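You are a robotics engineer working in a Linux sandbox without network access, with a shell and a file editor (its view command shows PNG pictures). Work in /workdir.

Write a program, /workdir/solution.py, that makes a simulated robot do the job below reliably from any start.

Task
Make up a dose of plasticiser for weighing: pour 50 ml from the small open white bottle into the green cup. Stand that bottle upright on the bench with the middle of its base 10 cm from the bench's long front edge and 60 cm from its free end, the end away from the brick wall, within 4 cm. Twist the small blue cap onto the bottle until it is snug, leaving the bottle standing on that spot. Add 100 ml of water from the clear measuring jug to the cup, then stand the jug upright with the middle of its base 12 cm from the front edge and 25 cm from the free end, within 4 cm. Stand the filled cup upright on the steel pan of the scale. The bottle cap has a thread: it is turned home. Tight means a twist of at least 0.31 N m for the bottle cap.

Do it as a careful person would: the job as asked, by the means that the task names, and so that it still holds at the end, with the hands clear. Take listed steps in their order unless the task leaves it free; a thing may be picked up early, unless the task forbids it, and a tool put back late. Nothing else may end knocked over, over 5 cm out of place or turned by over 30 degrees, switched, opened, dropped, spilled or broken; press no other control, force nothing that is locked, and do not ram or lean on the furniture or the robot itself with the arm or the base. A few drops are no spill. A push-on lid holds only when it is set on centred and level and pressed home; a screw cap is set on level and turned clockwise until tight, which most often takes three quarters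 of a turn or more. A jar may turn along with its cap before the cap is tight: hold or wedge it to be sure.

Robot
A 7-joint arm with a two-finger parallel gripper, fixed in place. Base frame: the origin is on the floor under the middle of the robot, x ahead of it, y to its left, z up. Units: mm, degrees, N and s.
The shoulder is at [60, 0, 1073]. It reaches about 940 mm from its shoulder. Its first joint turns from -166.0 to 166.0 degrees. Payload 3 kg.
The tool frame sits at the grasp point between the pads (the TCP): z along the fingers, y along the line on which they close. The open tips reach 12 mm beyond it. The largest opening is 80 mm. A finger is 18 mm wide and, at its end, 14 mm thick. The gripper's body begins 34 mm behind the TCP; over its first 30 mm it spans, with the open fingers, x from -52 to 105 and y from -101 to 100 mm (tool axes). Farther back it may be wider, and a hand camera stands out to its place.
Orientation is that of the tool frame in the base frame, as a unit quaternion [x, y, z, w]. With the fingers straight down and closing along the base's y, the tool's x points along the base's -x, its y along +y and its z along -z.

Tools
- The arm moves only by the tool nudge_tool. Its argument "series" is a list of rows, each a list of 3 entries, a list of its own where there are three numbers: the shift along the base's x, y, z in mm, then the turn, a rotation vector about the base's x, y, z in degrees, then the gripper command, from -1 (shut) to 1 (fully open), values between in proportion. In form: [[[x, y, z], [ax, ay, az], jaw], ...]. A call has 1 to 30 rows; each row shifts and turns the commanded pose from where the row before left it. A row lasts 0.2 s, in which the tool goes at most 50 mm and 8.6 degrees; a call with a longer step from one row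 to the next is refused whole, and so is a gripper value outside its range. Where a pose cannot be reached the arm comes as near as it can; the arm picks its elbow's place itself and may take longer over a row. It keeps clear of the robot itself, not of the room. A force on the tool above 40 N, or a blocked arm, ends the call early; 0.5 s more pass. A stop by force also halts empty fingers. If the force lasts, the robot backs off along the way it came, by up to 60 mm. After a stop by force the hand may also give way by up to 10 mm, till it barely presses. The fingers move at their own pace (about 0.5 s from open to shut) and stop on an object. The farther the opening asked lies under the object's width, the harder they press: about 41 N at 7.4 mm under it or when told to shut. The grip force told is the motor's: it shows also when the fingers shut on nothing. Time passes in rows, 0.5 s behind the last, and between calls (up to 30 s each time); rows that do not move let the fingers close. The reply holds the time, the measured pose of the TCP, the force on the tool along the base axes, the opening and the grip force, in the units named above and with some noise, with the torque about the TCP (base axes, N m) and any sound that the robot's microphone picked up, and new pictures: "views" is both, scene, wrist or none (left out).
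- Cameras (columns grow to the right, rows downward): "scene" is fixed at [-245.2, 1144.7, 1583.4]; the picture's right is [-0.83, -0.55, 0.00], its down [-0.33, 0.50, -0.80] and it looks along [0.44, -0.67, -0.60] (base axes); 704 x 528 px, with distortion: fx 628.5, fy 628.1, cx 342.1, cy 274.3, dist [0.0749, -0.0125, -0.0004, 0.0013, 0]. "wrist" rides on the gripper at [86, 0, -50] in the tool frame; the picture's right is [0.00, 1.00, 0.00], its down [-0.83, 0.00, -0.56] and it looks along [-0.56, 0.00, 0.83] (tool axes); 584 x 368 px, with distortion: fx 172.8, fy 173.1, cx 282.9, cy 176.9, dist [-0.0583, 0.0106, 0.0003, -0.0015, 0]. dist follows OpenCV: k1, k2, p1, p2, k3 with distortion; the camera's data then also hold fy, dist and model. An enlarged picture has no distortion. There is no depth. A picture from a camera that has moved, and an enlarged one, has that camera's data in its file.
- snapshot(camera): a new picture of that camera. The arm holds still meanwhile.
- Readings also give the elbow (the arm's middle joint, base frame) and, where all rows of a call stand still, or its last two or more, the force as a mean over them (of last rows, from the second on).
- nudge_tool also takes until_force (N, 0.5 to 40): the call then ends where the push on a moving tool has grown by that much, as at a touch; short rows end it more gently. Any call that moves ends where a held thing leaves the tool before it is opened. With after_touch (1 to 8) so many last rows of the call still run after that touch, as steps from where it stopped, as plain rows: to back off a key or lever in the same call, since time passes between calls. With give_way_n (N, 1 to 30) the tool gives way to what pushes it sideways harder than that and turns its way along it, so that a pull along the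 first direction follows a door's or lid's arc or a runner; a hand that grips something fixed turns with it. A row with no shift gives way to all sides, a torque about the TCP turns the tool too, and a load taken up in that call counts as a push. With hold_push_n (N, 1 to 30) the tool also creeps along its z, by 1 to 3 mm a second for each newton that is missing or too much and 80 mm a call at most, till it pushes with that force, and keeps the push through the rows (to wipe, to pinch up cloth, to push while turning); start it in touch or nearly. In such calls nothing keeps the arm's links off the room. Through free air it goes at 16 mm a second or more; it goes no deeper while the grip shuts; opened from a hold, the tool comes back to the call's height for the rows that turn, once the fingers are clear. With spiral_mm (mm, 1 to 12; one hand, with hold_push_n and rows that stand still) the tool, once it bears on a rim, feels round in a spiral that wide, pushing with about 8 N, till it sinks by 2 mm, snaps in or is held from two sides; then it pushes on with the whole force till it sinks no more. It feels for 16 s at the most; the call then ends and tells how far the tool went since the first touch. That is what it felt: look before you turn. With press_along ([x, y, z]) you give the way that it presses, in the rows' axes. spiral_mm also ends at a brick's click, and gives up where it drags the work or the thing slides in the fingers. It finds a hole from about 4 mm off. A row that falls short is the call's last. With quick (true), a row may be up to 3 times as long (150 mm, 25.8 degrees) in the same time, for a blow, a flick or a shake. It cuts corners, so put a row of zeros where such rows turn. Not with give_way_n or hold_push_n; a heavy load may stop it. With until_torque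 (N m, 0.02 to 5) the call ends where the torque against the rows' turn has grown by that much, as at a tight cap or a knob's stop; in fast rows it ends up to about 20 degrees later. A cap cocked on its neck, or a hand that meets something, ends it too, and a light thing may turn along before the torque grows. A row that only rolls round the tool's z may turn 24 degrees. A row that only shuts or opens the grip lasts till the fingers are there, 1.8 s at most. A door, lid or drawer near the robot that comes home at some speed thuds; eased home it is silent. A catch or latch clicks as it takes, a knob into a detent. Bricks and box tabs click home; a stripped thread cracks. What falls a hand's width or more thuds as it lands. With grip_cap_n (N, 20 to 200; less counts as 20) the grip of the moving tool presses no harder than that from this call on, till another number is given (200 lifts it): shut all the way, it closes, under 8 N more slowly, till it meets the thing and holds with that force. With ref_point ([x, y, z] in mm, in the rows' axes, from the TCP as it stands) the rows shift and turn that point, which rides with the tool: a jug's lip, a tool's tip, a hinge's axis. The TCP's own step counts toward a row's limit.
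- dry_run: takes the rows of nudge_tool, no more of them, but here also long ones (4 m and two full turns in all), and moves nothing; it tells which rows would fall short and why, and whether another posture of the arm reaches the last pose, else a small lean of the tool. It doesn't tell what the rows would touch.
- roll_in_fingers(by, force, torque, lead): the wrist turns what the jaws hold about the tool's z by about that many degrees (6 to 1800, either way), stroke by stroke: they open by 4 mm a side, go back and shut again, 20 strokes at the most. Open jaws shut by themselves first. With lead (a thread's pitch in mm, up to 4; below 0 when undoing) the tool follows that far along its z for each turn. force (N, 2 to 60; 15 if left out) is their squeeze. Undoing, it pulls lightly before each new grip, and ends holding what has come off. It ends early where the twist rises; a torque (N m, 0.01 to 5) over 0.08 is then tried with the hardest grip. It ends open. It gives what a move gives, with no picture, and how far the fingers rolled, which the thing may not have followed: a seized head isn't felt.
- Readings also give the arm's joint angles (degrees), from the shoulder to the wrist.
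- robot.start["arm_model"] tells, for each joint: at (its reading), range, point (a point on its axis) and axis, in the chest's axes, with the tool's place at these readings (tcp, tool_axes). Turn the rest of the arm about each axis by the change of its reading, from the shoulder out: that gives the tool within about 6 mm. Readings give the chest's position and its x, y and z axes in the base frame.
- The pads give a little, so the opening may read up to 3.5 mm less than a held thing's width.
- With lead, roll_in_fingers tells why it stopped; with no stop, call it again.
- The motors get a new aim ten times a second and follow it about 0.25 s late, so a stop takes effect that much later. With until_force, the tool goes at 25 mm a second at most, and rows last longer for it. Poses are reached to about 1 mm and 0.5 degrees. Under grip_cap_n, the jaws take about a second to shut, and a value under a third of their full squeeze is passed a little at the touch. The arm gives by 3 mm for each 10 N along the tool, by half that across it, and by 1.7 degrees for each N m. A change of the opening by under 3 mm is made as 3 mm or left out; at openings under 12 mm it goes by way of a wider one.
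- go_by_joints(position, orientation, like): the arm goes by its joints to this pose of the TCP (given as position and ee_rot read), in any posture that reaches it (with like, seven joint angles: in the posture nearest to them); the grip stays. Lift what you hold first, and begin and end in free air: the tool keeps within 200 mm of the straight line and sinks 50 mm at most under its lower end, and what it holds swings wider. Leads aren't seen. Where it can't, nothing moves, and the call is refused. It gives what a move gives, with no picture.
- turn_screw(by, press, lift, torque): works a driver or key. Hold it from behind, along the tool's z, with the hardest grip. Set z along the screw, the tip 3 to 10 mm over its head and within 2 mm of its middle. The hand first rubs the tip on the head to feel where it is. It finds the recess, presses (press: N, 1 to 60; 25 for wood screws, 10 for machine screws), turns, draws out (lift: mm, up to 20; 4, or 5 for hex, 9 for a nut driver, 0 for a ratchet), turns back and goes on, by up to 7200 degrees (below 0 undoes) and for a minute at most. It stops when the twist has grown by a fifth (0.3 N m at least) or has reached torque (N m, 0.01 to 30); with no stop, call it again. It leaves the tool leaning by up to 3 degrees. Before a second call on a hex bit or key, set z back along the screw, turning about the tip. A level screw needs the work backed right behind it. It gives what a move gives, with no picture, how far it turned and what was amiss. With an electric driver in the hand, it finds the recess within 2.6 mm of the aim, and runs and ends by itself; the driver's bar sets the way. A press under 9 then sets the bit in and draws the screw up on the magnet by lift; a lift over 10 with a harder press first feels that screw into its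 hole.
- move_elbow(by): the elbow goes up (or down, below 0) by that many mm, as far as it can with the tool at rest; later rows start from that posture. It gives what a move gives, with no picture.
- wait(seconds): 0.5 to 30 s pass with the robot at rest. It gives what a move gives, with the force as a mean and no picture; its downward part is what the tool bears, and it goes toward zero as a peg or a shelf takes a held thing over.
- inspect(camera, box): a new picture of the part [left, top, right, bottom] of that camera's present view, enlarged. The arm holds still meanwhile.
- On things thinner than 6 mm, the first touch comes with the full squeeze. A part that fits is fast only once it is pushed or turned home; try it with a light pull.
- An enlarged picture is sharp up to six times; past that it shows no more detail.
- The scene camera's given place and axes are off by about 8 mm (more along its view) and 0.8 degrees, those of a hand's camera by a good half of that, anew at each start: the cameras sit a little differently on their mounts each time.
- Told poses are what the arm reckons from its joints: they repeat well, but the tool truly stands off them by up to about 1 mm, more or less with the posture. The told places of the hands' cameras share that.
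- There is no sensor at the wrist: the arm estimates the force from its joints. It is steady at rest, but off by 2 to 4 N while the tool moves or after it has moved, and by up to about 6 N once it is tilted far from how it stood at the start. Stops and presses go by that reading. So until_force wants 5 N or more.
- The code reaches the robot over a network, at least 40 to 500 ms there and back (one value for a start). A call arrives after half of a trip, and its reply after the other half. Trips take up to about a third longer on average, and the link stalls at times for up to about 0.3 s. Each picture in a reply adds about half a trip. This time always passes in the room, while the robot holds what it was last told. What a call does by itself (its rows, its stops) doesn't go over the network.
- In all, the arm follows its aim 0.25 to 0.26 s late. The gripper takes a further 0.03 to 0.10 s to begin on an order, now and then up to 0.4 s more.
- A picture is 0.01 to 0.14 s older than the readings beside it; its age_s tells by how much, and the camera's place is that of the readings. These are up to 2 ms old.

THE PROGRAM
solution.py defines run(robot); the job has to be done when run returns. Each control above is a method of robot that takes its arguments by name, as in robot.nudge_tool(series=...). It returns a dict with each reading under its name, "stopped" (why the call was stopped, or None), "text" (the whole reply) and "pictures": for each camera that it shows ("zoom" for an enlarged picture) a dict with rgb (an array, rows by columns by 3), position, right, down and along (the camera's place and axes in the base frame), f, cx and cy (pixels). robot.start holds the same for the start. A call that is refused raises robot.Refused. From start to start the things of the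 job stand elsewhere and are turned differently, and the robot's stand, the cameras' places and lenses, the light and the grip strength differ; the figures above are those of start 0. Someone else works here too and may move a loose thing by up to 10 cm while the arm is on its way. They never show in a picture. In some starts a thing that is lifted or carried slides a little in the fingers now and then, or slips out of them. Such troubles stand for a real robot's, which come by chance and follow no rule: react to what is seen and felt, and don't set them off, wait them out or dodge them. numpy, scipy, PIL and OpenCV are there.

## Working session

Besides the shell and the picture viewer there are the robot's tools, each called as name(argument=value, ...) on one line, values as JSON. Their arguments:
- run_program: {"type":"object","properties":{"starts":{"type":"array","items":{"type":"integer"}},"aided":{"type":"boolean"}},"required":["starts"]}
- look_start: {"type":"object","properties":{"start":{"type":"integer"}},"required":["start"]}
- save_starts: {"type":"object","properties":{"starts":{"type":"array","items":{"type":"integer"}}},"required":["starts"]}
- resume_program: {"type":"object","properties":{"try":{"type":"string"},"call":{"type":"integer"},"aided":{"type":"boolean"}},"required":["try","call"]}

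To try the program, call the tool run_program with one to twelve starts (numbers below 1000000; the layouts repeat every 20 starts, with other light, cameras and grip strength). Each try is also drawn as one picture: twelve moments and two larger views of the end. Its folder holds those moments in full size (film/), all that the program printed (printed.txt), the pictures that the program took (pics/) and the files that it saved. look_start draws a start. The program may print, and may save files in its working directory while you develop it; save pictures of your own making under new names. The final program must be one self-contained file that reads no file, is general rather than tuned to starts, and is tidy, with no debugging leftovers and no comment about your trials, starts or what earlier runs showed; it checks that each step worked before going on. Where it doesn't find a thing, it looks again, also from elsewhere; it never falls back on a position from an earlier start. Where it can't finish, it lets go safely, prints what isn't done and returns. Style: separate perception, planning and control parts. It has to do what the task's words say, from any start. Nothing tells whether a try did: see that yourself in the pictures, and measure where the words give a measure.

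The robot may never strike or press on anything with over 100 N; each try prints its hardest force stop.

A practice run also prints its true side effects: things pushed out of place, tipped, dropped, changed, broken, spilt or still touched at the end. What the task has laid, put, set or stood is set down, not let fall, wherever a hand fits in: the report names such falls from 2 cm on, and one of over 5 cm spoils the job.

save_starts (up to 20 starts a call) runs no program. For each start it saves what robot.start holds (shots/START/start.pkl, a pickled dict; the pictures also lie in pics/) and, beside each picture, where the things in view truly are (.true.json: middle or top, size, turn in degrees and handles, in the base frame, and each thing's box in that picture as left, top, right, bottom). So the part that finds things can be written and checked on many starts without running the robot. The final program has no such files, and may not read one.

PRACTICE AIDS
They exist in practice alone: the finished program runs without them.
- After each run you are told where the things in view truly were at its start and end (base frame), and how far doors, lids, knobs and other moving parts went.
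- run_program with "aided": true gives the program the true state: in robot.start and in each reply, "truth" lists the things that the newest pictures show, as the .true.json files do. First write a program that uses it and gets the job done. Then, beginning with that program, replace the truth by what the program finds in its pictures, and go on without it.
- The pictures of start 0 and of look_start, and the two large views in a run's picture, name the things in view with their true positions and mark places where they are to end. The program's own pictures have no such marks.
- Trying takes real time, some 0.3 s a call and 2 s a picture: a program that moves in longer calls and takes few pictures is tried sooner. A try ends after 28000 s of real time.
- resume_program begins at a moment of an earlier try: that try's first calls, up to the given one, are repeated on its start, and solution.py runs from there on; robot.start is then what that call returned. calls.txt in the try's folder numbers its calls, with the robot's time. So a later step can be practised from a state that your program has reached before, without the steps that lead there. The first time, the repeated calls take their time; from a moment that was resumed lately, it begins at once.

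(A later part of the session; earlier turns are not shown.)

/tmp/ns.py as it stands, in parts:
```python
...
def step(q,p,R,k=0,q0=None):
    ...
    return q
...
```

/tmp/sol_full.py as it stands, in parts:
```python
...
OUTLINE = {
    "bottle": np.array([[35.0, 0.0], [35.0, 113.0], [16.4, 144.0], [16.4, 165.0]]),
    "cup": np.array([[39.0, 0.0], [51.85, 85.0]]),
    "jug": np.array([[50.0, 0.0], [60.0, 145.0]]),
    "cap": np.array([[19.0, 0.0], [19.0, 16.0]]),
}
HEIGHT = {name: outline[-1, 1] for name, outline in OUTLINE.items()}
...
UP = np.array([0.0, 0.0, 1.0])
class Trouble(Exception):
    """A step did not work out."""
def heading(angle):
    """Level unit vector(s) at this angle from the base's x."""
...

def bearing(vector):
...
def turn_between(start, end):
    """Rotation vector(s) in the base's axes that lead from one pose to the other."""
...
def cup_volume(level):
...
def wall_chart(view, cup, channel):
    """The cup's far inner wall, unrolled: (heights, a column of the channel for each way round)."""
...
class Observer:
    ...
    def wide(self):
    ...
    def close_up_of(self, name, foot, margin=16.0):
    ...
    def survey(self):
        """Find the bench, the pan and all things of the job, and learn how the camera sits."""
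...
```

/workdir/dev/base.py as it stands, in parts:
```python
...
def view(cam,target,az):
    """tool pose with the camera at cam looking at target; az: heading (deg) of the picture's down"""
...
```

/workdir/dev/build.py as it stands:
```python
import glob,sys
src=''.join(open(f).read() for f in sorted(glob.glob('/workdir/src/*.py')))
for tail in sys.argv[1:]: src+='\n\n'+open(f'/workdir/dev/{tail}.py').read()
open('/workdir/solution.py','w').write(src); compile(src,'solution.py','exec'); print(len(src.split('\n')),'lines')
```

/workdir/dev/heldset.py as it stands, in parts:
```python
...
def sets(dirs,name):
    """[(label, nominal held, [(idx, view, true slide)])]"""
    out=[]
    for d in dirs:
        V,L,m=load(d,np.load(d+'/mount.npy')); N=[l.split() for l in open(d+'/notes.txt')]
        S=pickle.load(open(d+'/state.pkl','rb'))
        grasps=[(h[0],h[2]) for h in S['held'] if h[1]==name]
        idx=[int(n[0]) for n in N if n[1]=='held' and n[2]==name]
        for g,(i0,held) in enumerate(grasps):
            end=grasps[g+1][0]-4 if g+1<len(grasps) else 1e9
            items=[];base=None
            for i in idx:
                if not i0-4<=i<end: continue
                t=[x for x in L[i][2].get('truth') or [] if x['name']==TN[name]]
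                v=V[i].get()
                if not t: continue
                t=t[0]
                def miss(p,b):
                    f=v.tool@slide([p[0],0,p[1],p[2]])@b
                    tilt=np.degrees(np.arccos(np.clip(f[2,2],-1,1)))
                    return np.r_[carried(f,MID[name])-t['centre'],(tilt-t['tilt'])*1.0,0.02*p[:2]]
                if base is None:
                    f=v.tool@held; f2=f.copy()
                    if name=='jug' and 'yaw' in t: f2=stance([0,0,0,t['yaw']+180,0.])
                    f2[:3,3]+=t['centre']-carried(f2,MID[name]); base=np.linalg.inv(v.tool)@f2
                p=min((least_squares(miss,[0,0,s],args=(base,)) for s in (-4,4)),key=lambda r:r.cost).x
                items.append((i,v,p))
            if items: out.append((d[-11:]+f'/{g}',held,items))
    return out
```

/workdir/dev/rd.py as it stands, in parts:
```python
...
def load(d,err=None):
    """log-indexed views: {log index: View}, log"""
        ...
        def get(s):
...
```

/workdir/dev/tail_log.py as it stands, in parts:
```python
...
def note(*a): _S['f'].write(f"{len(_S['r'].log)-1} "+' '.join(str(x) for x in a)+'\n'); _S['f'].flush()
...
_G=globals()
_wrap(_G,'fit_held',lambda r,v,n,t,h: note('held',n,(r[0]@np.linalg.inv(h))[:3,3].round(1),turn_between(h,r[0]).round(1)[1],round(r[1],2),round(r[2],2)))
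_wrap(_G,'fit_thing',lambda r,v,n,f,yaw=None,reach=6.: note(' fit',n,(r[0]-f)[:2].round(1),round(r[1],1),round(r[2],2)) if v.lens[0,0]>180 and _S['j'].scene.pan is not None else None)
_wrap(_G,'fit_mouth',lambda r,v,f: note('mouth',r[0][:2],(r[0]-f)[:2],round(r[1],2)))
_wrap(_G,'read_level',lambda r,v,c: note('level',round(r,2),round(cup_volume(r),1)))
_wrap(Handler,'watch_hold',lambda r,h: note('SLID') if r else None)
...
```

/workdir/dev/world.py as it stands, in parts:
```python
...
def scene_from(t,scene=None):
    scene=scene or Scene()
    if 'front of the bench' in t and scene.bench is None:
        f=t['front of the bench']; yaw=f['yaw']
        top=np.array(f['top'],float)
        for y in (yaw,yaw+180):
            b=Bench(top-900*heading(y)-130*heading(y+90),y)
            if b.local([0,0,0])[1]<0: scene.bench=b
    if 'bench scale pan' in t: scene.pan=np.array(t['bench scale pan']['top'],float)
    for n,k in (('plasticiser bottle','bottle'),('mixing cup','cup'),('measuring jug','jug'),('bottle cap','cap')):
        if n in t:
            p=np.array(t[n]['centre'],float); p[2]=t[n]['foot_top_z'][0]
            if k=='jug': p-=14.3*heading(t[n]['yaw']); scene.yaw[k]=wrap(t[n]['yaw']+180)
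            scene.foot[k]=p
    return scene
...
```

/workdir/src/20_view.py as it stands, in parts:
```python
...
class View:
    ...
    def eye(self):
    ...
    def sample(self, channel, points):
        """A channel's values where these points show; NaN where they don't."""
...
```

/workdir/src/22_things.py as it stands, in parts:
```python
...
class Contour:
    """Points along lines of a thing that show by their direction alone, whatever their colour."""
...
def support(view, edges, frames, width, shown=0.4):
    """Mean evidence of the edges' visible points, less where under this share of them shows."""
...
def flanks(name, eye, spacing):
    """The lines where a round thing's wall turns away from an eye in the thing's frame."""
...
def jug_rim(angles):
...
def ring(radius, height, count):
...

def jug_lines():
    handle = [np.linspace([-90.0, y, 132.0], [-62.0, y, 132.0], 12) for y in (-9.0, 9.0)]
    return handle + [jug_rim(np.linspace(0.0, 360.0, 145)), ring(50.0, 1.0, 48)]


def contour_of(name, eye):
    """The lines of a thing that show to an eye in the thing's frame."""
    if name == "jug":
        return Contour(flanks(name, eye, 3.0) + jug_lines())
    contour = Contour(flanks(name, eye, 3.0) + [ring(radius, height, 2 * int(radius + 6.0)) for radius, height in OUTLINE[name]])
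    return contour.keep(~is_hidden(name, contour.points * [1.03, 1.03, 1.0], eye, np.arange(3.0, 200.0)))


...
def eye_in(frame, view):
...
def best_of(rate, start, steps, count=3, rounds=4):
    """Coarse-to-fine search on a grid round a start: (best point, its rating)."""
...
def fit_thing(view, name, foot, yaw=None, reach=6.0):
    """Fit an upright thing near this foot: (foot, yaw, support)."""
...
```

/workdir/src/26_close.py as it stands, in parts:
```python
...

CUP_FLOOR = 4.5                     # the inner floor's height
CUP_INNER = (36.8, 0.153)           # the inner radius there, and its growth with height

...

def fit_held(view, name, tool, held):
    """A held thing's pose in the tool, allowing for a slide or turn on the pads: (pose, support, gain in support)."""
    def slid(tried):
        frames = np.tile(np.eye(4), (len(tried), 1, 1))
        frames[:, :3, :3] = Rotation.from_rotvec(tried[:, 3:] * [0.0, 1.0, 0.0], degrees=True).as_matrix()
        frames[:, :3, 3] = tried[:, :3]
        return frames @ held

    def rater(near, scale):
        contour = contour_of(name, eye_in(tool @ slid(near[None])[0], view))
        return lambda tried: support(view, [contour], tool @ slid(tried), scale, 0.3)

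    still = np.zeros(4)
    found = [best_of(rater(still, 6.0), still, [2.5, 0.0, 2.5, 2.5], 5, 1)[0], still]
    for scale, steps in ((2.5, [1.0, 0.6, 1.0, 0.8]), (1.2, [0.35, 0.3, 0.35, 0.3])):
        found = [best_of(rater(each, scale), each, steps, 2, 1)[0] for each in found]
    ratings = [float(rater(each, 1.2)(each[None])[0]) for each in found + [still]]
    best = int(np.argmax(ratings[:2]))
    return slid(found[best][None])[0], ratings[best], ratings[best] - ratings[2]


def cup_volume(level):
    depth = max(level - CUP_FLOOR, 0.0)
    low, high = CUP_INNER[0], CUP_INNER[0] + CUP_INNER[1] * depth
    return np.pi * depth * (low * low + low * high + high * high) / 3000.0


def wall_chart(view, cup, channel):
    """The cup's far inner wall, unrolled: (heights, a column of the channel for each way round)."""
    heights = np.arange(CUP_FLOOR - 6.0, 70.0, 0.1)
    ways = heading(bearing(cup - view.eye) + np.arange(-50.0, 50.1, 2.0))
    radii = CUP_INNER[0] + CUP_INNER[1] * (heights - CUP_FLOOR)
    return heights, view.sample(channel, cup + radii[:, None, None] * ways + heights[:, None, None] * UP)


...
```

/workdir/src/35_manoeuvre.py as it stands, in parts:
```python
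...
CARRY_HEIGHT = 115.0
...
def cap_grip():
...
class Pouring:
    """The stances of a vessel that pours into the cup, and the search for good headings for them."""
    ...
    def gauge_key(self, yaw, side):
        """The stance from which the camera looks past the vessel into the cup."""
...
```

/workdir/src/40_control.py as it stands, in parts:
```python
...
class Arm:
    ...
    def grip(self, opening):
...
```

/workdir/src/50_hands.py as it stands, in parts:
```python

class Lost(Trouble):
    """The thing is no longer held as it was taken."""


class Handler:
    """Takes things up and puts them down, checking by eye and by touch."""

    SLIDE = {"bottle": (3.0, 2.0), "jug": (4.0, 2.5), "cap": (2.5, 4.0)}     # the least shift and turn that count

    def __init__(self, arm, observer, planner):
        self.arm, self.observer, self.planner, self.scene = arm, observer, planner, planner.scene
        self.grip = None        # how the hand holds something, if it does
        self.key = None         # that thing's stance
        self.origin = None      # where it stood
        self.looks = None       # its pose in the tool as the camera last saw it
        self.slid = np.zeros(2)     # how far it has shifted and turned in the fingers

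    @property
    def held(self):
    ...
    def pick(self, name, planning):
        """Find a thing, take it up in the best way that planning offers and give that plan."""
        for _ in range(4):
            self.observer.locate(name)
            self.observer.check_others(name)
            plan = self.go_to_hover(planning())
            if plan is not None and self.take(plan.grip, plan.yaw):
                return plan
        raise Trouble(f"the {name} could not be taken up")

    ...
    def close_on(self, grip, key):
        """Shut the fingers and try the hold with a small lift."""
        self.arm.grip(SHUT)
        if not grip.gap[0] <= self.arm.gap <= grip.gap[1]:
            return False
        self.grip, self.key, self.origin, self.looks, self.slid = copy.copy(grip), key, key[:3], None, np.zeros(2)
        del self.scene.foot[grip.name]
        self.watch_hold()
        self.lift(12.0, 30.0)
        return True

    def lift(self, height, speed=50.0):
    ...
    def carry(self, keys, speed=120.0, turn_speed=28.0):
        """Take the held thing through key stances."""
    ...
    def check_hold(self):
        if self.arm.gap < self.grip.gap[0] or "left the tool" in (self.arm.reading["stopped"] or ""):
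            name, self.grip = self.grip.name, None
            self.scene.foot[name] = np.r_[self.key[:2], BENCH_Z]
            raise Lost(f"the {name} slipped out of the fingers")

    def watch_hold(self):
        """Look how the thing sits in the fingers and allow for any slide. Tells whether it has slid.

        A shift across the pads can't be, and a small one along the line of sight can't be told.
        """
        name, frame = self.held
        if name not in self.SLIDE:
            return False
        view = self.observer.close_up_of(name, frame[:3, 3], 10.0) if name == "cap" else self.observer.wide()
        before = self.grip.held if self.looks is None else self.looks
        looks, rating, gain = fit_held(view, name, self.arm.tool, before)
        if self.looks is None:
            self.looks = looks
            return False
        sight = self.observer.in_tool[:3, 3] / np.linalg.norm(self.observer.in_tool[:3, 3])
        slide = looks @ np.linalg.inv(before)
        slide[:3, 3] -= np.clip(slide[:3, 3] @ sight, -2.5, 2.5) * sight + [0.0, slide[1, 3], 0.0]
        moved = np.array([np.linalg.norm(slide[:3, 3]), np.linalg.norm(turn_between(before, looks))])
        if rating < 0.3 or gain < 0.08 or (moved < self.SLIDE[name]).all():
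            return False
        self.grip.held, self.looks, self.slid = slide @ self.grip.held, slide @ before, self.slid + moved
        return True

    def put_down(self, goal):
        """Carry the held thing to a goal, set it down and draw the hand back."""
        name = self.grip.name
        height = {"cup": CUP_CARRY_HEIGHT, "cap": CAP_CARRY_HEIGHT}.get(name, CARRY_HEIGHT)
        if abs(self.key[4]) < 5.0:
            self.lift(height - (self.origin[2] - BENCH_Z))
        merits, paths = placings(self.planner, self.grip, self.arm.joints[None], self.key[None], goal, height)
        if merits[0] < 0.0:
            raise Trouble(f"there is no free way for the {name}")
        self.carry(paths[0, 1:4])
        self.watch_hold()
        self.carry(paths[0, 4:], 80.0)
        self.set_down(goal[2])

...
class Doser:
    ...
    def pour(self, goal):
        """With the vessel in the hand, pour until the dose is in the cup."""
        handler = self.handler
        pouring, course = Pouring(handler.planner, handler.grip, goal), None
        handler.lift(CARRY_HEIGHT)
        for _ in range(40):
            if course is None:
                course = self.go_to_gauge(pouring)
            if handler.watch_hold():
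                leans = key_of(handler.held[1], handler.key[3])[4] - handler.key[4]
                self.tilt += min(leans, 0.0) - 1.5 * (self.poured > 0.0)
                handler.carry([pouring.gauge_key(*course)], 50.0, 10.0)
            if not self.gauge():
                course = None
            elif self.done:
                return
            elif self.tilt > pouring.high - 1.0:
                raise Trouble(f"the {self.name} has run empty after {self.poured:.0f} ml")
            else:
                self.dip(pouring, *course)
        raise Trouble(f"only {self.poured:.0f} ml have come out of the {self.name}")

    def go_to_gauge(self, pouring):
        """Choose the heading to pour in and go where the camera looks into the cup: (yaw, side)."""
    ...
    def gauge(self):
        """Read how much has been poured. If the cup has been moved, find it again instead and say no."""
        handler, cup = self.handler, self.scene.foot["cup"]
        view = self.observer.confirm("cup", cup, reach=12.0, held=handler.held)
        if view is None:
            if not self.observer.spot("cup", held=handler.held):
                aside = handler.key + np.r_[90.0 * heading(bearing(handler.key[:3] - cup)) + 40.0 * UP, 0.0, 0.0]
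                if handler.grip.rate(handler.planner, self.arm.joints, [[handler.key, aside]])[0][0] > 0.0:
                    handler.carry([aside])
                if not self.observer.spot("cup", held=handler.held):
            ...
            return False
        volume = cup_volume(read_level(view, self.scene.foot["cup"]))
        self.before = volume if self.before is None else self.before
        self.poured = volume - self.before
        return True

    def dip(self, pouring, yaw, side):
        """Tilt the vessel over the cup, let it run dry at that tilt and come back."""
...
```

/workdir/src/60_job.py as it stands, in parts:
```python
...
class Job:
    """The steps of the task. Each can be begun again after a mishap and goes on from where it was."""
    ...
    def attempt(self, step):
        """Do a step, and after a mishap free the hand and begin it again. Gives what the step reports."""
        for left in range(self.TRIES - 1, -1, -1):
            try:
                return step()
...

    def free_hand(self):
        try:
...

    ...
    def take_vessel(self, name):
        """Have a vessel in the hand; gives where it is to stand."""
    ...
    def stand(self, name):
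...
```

View /tmp/o.png

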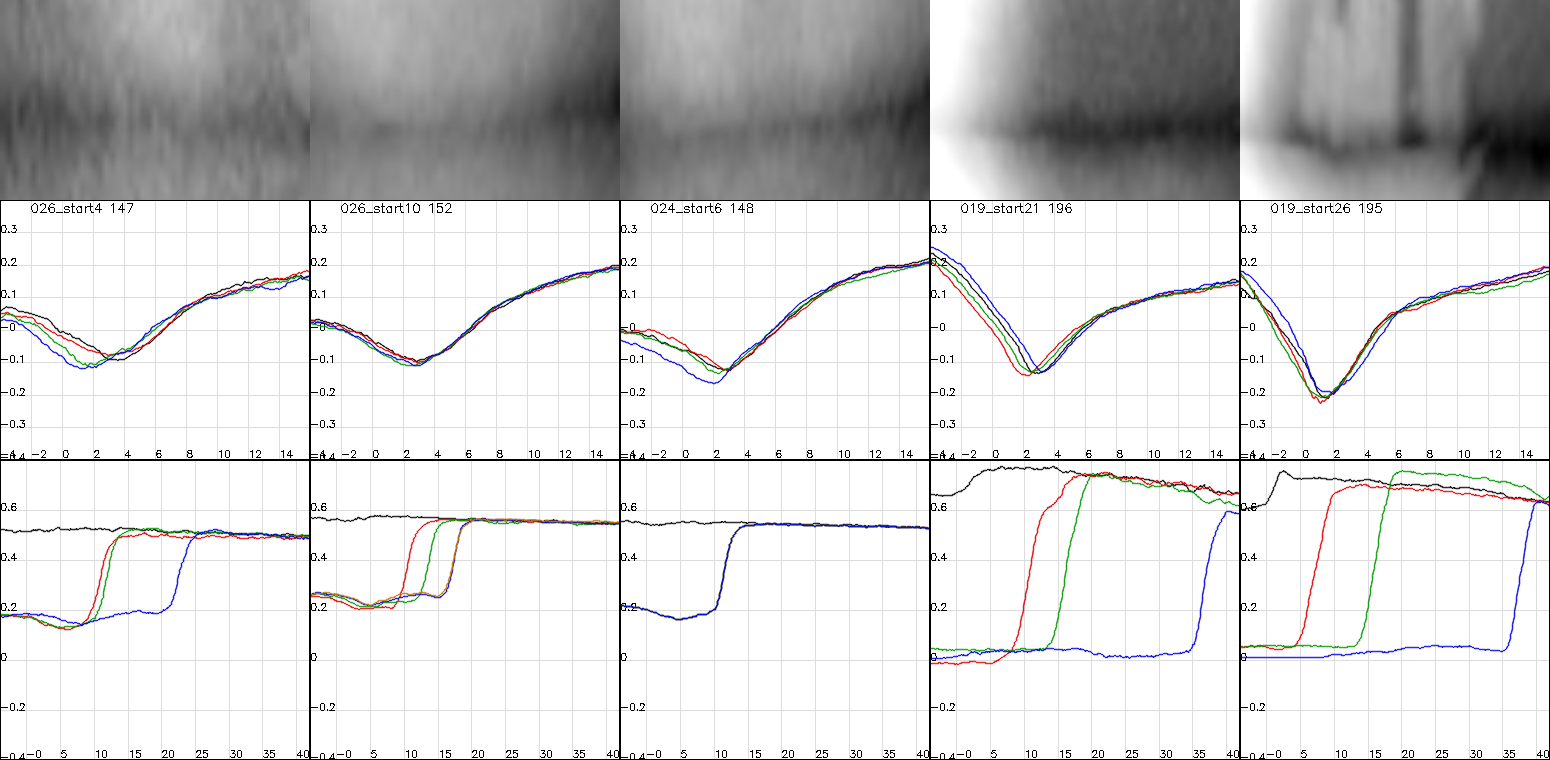

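```bash
cd /workdir && cat > /tmp/w2.py <<'E'
import sys; sys.path.insert(0,'/workdir/dev')
from rd import *
import warnings; warnings.simplefilter('ignore')
def edge(chart,xs,span):
    """middle of the steepest rise in each column (centroid), and its height"""
    rise=np.nan_to_num(chart[2*span:]-chart[:-2*span]); top=rise.max(0)
    w=np.maximum(rise-0.6*top,0)*(np.abs(np.arange(len(rise))[:,None]-rise.argmax(0))<2*span)
    return (w*xs[span:-span,None]).sum(0)/np.maximum(w.sum(0),1e-9),top
def rim(v,f,free=False,span=75):
    ways=heading(bearing(f-v.eye)+np.arange(-span,span+.1,2.5)); xs=np.arange(-4,4,0.1)
    off,top=edge(-v.sample('green',f+(51.85+xs)[:,None,None]*ways+85*UP),xs,8)
    ok=top>0.15; A=np.c_[ways[ok,:2],np.ones(ok.sum())*free]
    p=least_squares(lambda p:A@p-off[ok],np.zeros(3),loss='cauchy',f_scale=0.2).x
    return f+np.r_[p[:2],0],p[2]
def level(v,f):
    hs,chart=wall_chart(v,f,'green'); h,top=edge(chart,hs,15); ok=top>0.15
    return np.median(h[ok]) if ok.mean()>0.4 else 0
def floor(v,f):
    hs=np.arange(-6,12,0.1); ways=heading(bearing(f-v.eye)+np.arange(-50,50.1,2)); rad=36.8+0.153*(hs-4.5)
    li=v.sample('light',f+rad[:,None,None]*ways+hs[:,None,None]*UP); p=np.nanmean(li-np.nanmean(li,0),1)
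    k=20; c=p[:-2*k]+p[2*k:]-2*p[k:-k]; w=np.maximum(c-0.6*c.max(),0); return (w*hs[k:-k]).sum()/w.sum()
G={'026_start10':{209:10,217:25,226:30,234:35,242:35,250:40,258:45,266:45,274:50,282:50,290:50,298:60,306:60,315:60},'026_start4':{241:20,249:20,306:35,314:35,420:45,428:45}}
for d in ['026_start4','026_start10','024_start6','019_start21','019_start26']:
    g=G.get(d,{}); d='runs/'+d
    V,L,m=load(d,np.load(d+'/mount.npy')); N=[l.split() for l in open(d+'/notes.txt')]
    lev=[int(n[0]) for n in N if n[1]=='level']; F=[];O=[];R=[]
    for i in lev:
        v=V[i].get(); t=[x for x in L[i][2]['truth'] if x['name']=='mixing cup'][0]
        foot=np.r_[t['centre'][:2],t['foot_top_z'][0]]; f,_,r=fit_thing(v,'cup',foot,reach=6)
        R.append(rim(v,f,True,100)[1]); f,_=rim(v,f); l=level(v,f)
        if l==0: F.append(floor(v,f))
        else: O.append(f'{l:.1f}'+(f'[{cup_volume(l)-g[i]:.1f}]' if i in g else ''))
    print(d,'dr',np.mean(R).round(2),np.std(R).round(2),'floor',np.round(F,1),'\n  ',' '.join(O))
E
python3 /tmp/w2.py
```

```text
runs/026_start4 dr -0.21 0.03 floor [4.  4.2 3.6 3.8 4.1 3.9 3.8 3.7 3.7 3.7 3.8 3.7 3.2 4.1 4.2] 
   1.3 9.9 9.9 10.1 9.9 9.9[3.6] 9.9[3.5] 11.4 11.5 11.6 11.4 11.5 11.5 12.3[-0.9] 12.5[0.3] 14.0 13.9 13.9 13.9 13.8 13.9 14.0 13.9 13.9 14.0 13.9 15.3 15.2[2.5] 15.8[5.2] 18.0 19.2 19.2 20.4 20.4 22.0 21.9
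runs/026_start10 dr 0.06 0.02 floor [3.4 3.8 3.4 3.6 3.3 3.8 3.9 3.5 3.5 3.4 3.6 3.1 3.8 3.5] 
   2.9 8.0[5.1] 10.9[2.9] 11.9[2.2] 13.4[4.2] 13.4[4.1] 14.0[2.2] 15.0[1.4] 15.2[2.7] 16.0[1.5] 16.0[1.3] 16.6[4.2] 17.9[0.3] 17.8[-0.1] 18.4[2.4]
runs/024_start6 dr -0.12 0.03 floor [2.7 2.7 2.6 2.5 2.7 2.7 2.7 2.5 2.7 2.7 2.7 2.7 2.6 2.4 2.5 2.5 2.6 2.6 2.5 2.4 2.5 1.6 1.6] 
   10.5
runs/019_start21 dr -0.07 0.05 floor [4.2 4.2 4.4 4.3 4.2] 
   8.6 11.9 14.5 16.7 16.8 16.6 16.6 16.6 16.7 16.6 31.0 35.2 36.2
runs/019_start26 dr -0.03 0.08 floor [4.1 4.2 3.9 3.9 4.2 4.  4.1 4.2 4.2 4.1 2.8] 
   9.9 13.8 17.2 17.2 17.1 17.1 17.2 17.3 17.1 25.0 27.0 34.4 36.6
```

```bash
cd /workdir && cat >> /tmp/w2.py <<'E'
E
python3 - <<'E'
s=open('/tmp/w2.py').read()
s=s.replace("        R.append(rim(v,f,True,100)[1])","        e=np.exp(v.levels); v.channels['green']=np.where(v.hidden,np.nan,(e[...,1]-e[...,0])/np.percentile(e[...,1]-e[...,0],90)*0.6)\n        R.append(rim(v,f,True,100)[1])").replace("'floor',np.round(F,1),","")
open('/tmp/w3.py','w').write(s)
E
python3 /tmp/w3.py
```

```text
runs/026_start4 dr -0.06 0.03 
   9.7 9.8 9.9 9.8 9.8[3.0] 9.8[2.9] 11.3 11.3 11.4 11.3 11.3 11.4 12.1[-1.5] 12.4[-0.3] 13.8 13.7 13.7 13.7 13.7 13.7 13.8 13.6 13.7 13.7 13.6 15.1 15.1[1.9] 15.6[4.3] 17.9 19.0 19.1 20.2 20.3 21.9 21.7
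runs/026_start10 dr 0.15 0.02 
   8.0[5.2] 10.8[2.7] 11.9[2.3] 13.3[3.9] 13.3[3.9] 14.1[2.4] 15.0[1.7] 15.2[2.7] 16.0[1.5] 16.0[1.1] 16.6[4.1] 17.9[0.4] 17.9[0.4] 18.3[2.0]
runs/024_start6 dr -0.05 0.03 
   10.4
runs/019_start21 dr -0.02 0.12 
   8.4 11.7 14.5 16.7 16.9 16.9 16.9 16.9 16.9 16.9 31.1 35.6 36.5
runs/019_start26 dr 0.11 0.05 
   9.3 13.3 16.8 16.9 16.9 16.9 16.9 17.0 16.9 24.6 26.9 34.3 36.6
```

```bash
cd /workdir && cp -r src src_bak2 && python3 - <<'E'
def sub(f,a,b):
    s=open(f).read(); assert s.count(a)==1,(f,a,s.count(a)); open(f,'w').write(s.replace(a,b))
def cut(f,a,b,new):
    s=open(f).read(); i=s.index(a); j=s.index(b,i) if b else len(s); open(f,'w').write(s[:i]+new+s[j:])
sub('src/22_things.py','''    return handle + [jug_rim(np.linspace(0.0, 360.0, 145)), ring(50.0, 1.0, 48)]
''','''    return handle + [jug_rim(np.linspace(0.0, 360.0, 145))] + ([ring(50.0, 1.0, 48)] if foot else [])
''')
sub('src/22_things.py','def jug_lines():','def jug_lines(foot=True):')
sub('src/22_things.py','''def contour_of(name, eye):
    """The lines of a thing that show to an eye in the thing's frame."""
    if name == "jug":
        return Contour(flanks(name, eye, 3.0) + jug_lines())''','''def contour_of(name, eye, in_hand=False):
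    """The lines of a thing that show to an eye in the thing's frame. From close above, the jug's water hides its foot."""
    if name == "jug":
        return Contour(flanks(name, eye, 3.0) + jug_lines(not in_hand))''')
sub('src/26_close.py','''CUP_FLOOR = 4.5                     # the inner floor's height
CUP_INNER = (36.8, 0.153) ''','''CUP_FLOOR = 5.05                    # the height from which the level counts
CUP_INNER = (36.9, 0.153) ''')
cut('src/26_close.py','def fit_held','def cup_volume','''def slid(slides, held):
    """Poses in the tool after slides on the pads: shifts along x, y and z and a turn about y."""
    slides = np.atleast_2d(slides)
    frames = np.tile(np.eye(4), (len(slides), 1, 1))
    frames[:, :3, :3] = Rotation.from_rotvec(slides[:, 3:] * [0.0, 1.0, 0.0], degrees=True).as_matrix()
    frames[:, :3, 3] = slides[:, :3]
    return frames @ held


def fit_held(view, name, tool, held, last=None):
    """How a held thing has slid from a pose in the tool: (slide, support, gain in support over the last slide).

    With no last slide the thing has only just been gripped, and the fit is a fine one. Later it may have
    gone any way along the pads but in toward the palm.
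    """
    fresh = last is None
    last = np.zeros(4) if fresh else last

    def rater(near, scale):
        contour = contour_of(name, eye_in(tool @ slid(near, held)[0], view), in_hand=True)
        return lambda tried: (support(view, [contour], tool @ slid(tried, held), scale, 0.3)
                              - 0.005 * np.linalg.norm((tried - last) * [1.0, 2.0, 1.0, 0.6], axis=1)
                              - 0.05 * np.maximum(-tried[:, 2] - (3.0 if fresh else 1.0), 0.0))

    found = [last]
    if not fresh:
        found.append(best_of(rater(last, 6.0), last + [0.0, 0.0, 8.0, 0.0], [2.5, 0.0, 2.0, 2.5], 5, 1)[0])
    for scale, steps in ((2.5, [1.0, 0.6 * fresh, 1.0, 0.8]), (1.2, [0.35, 0.3 * fresh, 0.35, 0.3])):
        found = [best_of(rater(each, scale), each, steps, 2, 1)[0] for each in found]
    ratings = [float(rater(each, 1.2)(each[None])[0]) for each in found + [last]]
    best = int(np.argmax(ratings[:-1]))
    return found[best], ratings[best], ratings[best] - ratings[-1]


''')
cut('src/26_close.py','def wall_chart',None,'''def steps_in(chart, places, span):
    """For each column of a chart, where its steepest rise lies, and whether that is a clear one."""
    rise = np.nan_to_num(chart[2 * span:] - chart[:-2 * span])
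    near = np.abs(np.arange(len(rise))[:, None] - rise.argmax(0)) < 2 * span
    weights = np.maximum(rise - 0.6 * rise.max(0), 0.0) * near
    return places[span:-span] @ weights / np.maximum(weights.sum(0), 1e-9), rise.max(0) > 0.15


def read_level(view, cup):
    """How high the liquid stands on the cup's far wall, measured from the rim there; None if that doesn't show."""
    away = bearing(cup - view.eye)
    ways, offsets = heading(away + np.arange(-75.0, 75.1, 2.5)), np.arange(-4.0, 4.0, 0.1)
    rim = cup + (OUTLINE["cup"][-1, 0] + offsets)[:, None, None] * ways + HEIGHT["cup"] * UP
    offsets, clear = steps_in(-view.sample("green", rim), offsets, 8)
    if clear.mean() < 0.4:
        return None
    shift = least_squares(lambda shift: ways[clear, :2] @ shift - offsets[clear], np.zeros(2), loss="cauchy", f_scale=0.2).x
    ways, heights = heading(away + np.arange(-50.0, 50.1, 2.0)), np.arange(CUP_FLOOR - 6.0, 70.0, 0.1)
    radii = CUP_INNER[0] + CUP_INNER[1] * (heights - CUP_FLOOR)
    wall = view.sample("green", cup + np.r_[shift, 0.0] + radii[:, None, None] * ways + heights[:, None, None] * UP)
    wall = wall[:, np.isfinite(wall).all(0)]
    if wall.shape[1] < 0.4 * len(ways):
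        return None
    levels, clear = steps_in(wall, heights, 15)
    return float(np.median(levels[clear])) if clear.mean() > 0.4 else CUP_FLOOR
''')
f='src/50_hands.py'
cut(f,'class Lost','class Handler','''class Loose(Trouble):
    """A thing has slid so far in the fingers that it is to be put down and gripped anew."""


''')
sub(f,'raise Lost(','raise Trouble(')
sub(f,'''    SLIDE = {"bottle": (3.0, 2.0), "jug": (4.0, 2.5), "cap": (2.5, 4.0)}     # the least shift and turn that count
''','''    SLIDE = {"bottle": (3.0, 2.0), "jug": (4.0, 2.5), "cap": (2.5, 4.0)}     # the least shift and turn that count
    LOOSE = {"bottle": (4.5, 4.5), "jug": (7.0, 9.0), "cap": (2.5, 4.0)}     # those that call for a new grip
    NEW_GRIPS = 5
''')
sub(f,'''        self.looks = None       # its pose in the tool as the camera last saw it
        self.slid = np.zeros(2)     # how far it has shifted and turned in the fingers
''','''        self.taken = None       # its pose in the tool when it was gripped
        self.looks = None       # that pose as the camera saw it
        self.slide = None       # how it has slid since
        self.new_grips = collections.Counter()
''')
sub(f,'''        self.grip, self.key, self.origin, self.looks, self.slid = copy.copy(grip), key, key[:3], None, np.zeros(2)
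        del self.scene.foot[grip.name]
        self.watch_hold()
''','''        self.grip, self.key, self.origin = copy.copy(grip), key, key[:3]
        self.taken, self.slide = grip.held, np.zeros(4)
        del self.scene.foot[grip.name]
        if grip.name in self.SLIDE:
            self.looks = slid(fit_held(self.view_hold(), grip.name, self.arm.tool, grip.held)[0], grip.held)[0]
''')
cut(f,'    def watch_hold','    def put_down','''    def view_hold(self):
        name, frame = self.held
        return self.observer.close_up_of(name, frame[:3, 3], 10.0) if name == "cap" else self.observer.wide()

    def watch_hold(self):
        """Look how the thing sits in the fingers and allow for any slide. Tells whether it has slid."""
        name = self.grip.name
        if name not in self.SLIDE:
            return False
        slide, rating, gain = fit_held(self.view_hold(), name, self.arm.tool, self.looks, self.slide)
        if rating < 0.3 or gain < 0.06 or not exceeds(slide - self.slide, self.SLIDE[name]):
            return False
        self.slide, self.grip.held = slide, slid(slide, self.taken)[0]
        return True

    def demand_firm_hold(self):
        name = self.grip.name
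        if exceeds(self.slide, self.LOOSE[name]) and self.new_grips[name] < self.NEW_GRIPS:
            self.new_grips[name] += 1
            raise Loose(f"the {name} has slid in the fingers")

''')
sub(f,'''class Handler:
''','''def exceeds(slide, limits):
    return np.linalg.norm(slide[:3]) >= limits[0] or abs(slide[3]) >= limits[1]


class Handler:
''')
sub(f,'''                handler.carry([pouring.gauge_key(*course)], 50.0, 10.0)
            if not self.gauge():
                course = None
            elif self.done:
                return
            elif self.tilt > pouring.high - 1.0:
                raise Trouble(f"the {self.name} has run empty after {self.poured:.0f} ml")
            else:
''','''                handler.carry([pouring.gauge_key(*course)], 50.0, 10.0)
            if not self.gauge():
                course = None
            elif self.done:
                return
            elif self.tilt > pouring.high - 1.0:
                raise Trouble(f"the {self.name} has run empty after {self.poured:.0f} ml")
            else:
                handler.demand_firm_hold()
''')
sub(f,'''        volume = cup_volume(read_level(view, self.scene.foot["cup"]))
        self.before = volume if self.before is None else self.before
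''','''        level = read_level(view, self.scene.foot["cup"])
        if level is None or cup_volume(level) < (self.before or 0.0) + self.poured - 8.0:
            raise Trouble("the level in the cup is not to be seen")
        volume = cup_volume(level)
        self.before = volume if self.before is None else self.before
''')
sub(f,'''        handler.watch_hold()
        for offset in self.PECKS:''','''        handler.watch_hold()
        handler.demand_firm_hold()
        for offset in self.PECKS:''')
cut('src/60_job.py','        for left in range(self.TRIES','    def free_hand','''        failures = 0
        while True:
            try:
                return step()
            except Trouble as trouble:
                print(f"Mishap: {trouble}.")
                self.free_hand()
                failures += not isinstance(trouble, Loose)
                if failures == self.TRIES:
                    raise

''')
sub('dev/tail_log.py',"lambda r,v,n,t,h: note('held',n,(r[0]@np.linalg.inv(h))[:3,3].round(1),turn_between(h,r[0]).round(1)[1],round(r[1],2),round(r[2],2)))","lambda r,v,n,t,h,l=None: note('held',n,r[0].round(1),round(r[1],2),round(r[2],2)))")
sub('dev/tail_log.py',"note('level',round(r,2),round(cup_volume(r),1))","note('level',r and round(r,2),r and round(cup_volume(r),1))")
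E
cat > dev/tail_flow.py <<'E'
def dev_run(robot):
    job=Job(robot); job.observer.survey()
    h,arm,ob,sc=job.handler,job.arm,job.observer,job.scene
    name='bottle'
    spot=job.take_vessel(name)
    d=job.dosers[name]; pouring=Pouring(job.planner,h.grip,spot); h.lift(CARRY_HEIGHT)
    course=d.go_to_gauge(pouring); d.gauge()
    seq=[(0,7),(0,7),(0.5,7),(0.5,7),(1,7),(1,0.5),(0,0.5),(0,0.5),(0,20),(2,0.5),(0,3),(0,3),(0,20),(3,7),(0,7),(0,7),(0,7),(4,2),(0,2),(-1,2),(0,7)]
    tilt=77.0
    for k in range(40):
        if d.poured<3: tilt+=1.0; hold=7
        elif seq: step,hold=seq.pop(0); tilt+=step
        else: break
        globals()['next_tilt']=lambda *a: tilt
        d.DRAIN_TIME=hold; d.tilt=tilt-1
        d.dip(pouring,*course)
        if h.watch_hold(): h.carry([pouring.gauge_key(*course)], 50.0, 10.0)
        d.gauge()
    job.stand('bottle'); print(job.attempt(job.cap))
E
cat > /tmp/i5.py <<'E'
import sys; sys.path.insert(0,'/workdir/dev')
from heldset import *
for lab,held,items in sets(['runs/019_start21','runs/019_start26'],'bottle'):
    p0=fit_held(items[0][1],'bottle',items[0][1].tool,held)[0]; first=slid(p0,held)[0]; last=np.zeros(4); o=[]
    for i,v,p in items[1:]:
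        q,r,g=fit_held(v,'bottle',v.tool,first,last)
        if r>0.3 and g>0.06: last=q
        o.append(f'{q[0]:.0f},{q[2]:.0f},{q[3]:.0f}({p[0]:.0f},{p[1]:.0f},{p[2]:.0f};{r:.2f},{g:.2f})')
    print(lab,p0.round(1),' '.join(o))
for d in ('runs/019_start21','runs/019_start26','runs/017_start5'):
    V,L,m=load(d,np.load(d+'/mount.npy')); N=[l.split() for l in open(d+'/notes.txt')]
    idx=[int(n[0]) for n in N if n[1]=='held' and n[2]=='cap']; held=cap_grip().held; v=V[idx[0]].get()
    p0=fit_held(v,'cap',v.tool,held); first=slid(p0[0],held)[0]
    print(d,'cap',p0,[fit_held(V[i].get(),'cap',V[i].get().tool,first,np.zeros(4)) for i in idx[1:]])
E
python3 /tmp/i5.py; python3 dev/build.py tail_log tail_flow
```

```text
019_start21/0 [ 2.   1.2 -2.4 -0.6] -1,-0,-1(1,-0,-0;0.57,0.12) -1,-0,-1(0,-1,0;0.56,0.08) -1,-0,-1(0,-1,0;0.58,0.01) 0,-0,-0(-0,-1,0;0.55,0.05) -1,-1,-1(-0,-1,-0;0.55,0.01) -2,-1,-1(0,-1,0;0.57,0.18) -1,-1,-1(0,-1,0;0.56,0.04) -2,-1,-1(-0,-1,1;0.57,0.01) -2,-1,-1(-0,-0,1;0.55,0.01) -2,-1,-0(0,-1,1;0.65,0.07) -2,-1,-1(-0,-0,-1;0.62,0.07)
019_start26/0 [-0.6  1.8 -2.  -1.6] -10,5,6(-8,5,7;0.44,0.19) -11,9,18(-9,8,18;0.59,0.48) -12,11,27(-10,10,26;0.61,0.56) -13,11,26(-9,9,26;0.62,0.02) -13,11,27(-10,9,27;0.65,-0.00) -13,11,26(-10,10,27;0.63,0.04) -13,10,26(-10,10,27;0.66,0.04) -15,10,29(-10,12,31;0.40,0.27) -15,11,29(-10,12,31;0.40,0.03) -17,9,30(-11,17,35;0.42,0.37) -9,15,35(-5,9,-18;0.68,0.57) -9,15,34(-4,9,-23;0.79,0.10)
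019_start26/1 [-1.   1.5 -2.7  0. ] -0,-0,-1(1,-0,-0;0.50,0.09) 0,0,-1(0,0,0;0.53,0.01) 0,0,-1(0,-1,1;0.54,0.02) -0,-0,-1(0,-1,1;0.53,0.05) -1,-1,-0(-0,-1,1;0.57,0.21) -4,0,-1(-3,0,-1;0.63,0.42)
runs/019_start21 cap (array([-2. ,  0.6,  2. , -0.3]), 0.9153629309416756, 0.34493535622492744) [(array([-0.65,  0.  ,  1.  , -0.8 ]), 0.6331209129691794, 0.1207350420865867)]
runs/019_start26 cap (array([-0.65,  0.3 , -0.35,  1.4 ]), 0.8736755509514693, 0.2138492843353884) [(array([ 2.7,  0. , -0.7,  0.5]), 0.5983318134150691, 0.3737854650049164)]
runs/017_start5 cap (array([-1.35,  0.3 ,  1.  ,  0.5 ]), 0.9025037149558641, 0.2328402934070345) [(array([-2.35,  0.  ,  1.35, -0.6 ]), 0.8745677063304493, 0.24808898720061046)]
2213 lines
```

```bash
cd /workdir; ls; wc -l src/*; cat dev/build.py; cat dev/tail_flow.py 2>/dev/null || ls dev
```

```text
dev
pics
runs
shots
solution.py
src
src_bak1
src_bak2
start0
   153 src/10_model.py
   204 src/20_view.py
   216 src/22_things.py
    71 src/24_bench.py
    87 src/26_close.py
   261 src/30_plan.py
   301 src/35_manoeuvre.py
   116 src/40_control.py
   181 src/45_observer.py
   432 src/50_hands.py
   121 src/60_job.py
  2143 total
import glob,sys
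src=''.join(open(f).read() for f in sorted(glob.glob('/workdir/src/*.py')))
for tail in sys.argv[1:]: src+='\n\n'+open(f'/workdir/dev/{tail}.py').read()
open('/workdir/solution.py','w').write(src); compile(src,'solution.py','exec'); print(len(src.split('\n')),'lines')
def dev_run(robot):
    job=Job(robot); job.observer.survey()
    h,arm,ob,sc=job.handler,job.arm,job.observer,job.scene
    name='bottle'
    spot=job.take_vessel(name)
    d=job.dosers[name]; pouring=Pouring(job.planner,h.grip,spot); h.lift(CARRY_HEIGHT)
    course=d.go_to_gauge(pouring); d.gauge()
    seq=[(0,7),(0,7),(0.5,7),(0.5,7),(1,7),(1,0.5),(0,0.5),(0,0.5),(0,20),(2,0.5),(0,3),(0,3),(0,20),(3,7),(0,7),(0,7),(0,7),(4,2),(0,2),(-1,2),(0,7)]
    tilt=77.0
    for k in range(40):
        if d.poured<3: tilt+=1.0; hold=7
        elif seq: step,hold=seq.pop(0); tilt+=step
        else: break
        globals()['next_tilt']=lambda *a: tilt
        d.DRAIN_TIME=hold; d.tilt=tilt-1
        d.dip(pouring,*course)
        if h.watch_hold(): h.carry([pouring.gauge_key(*course)], 50.0, 10.0)
        d.gauge()
    job.stand('bottle'); print(job.attempt(job.cap))
```

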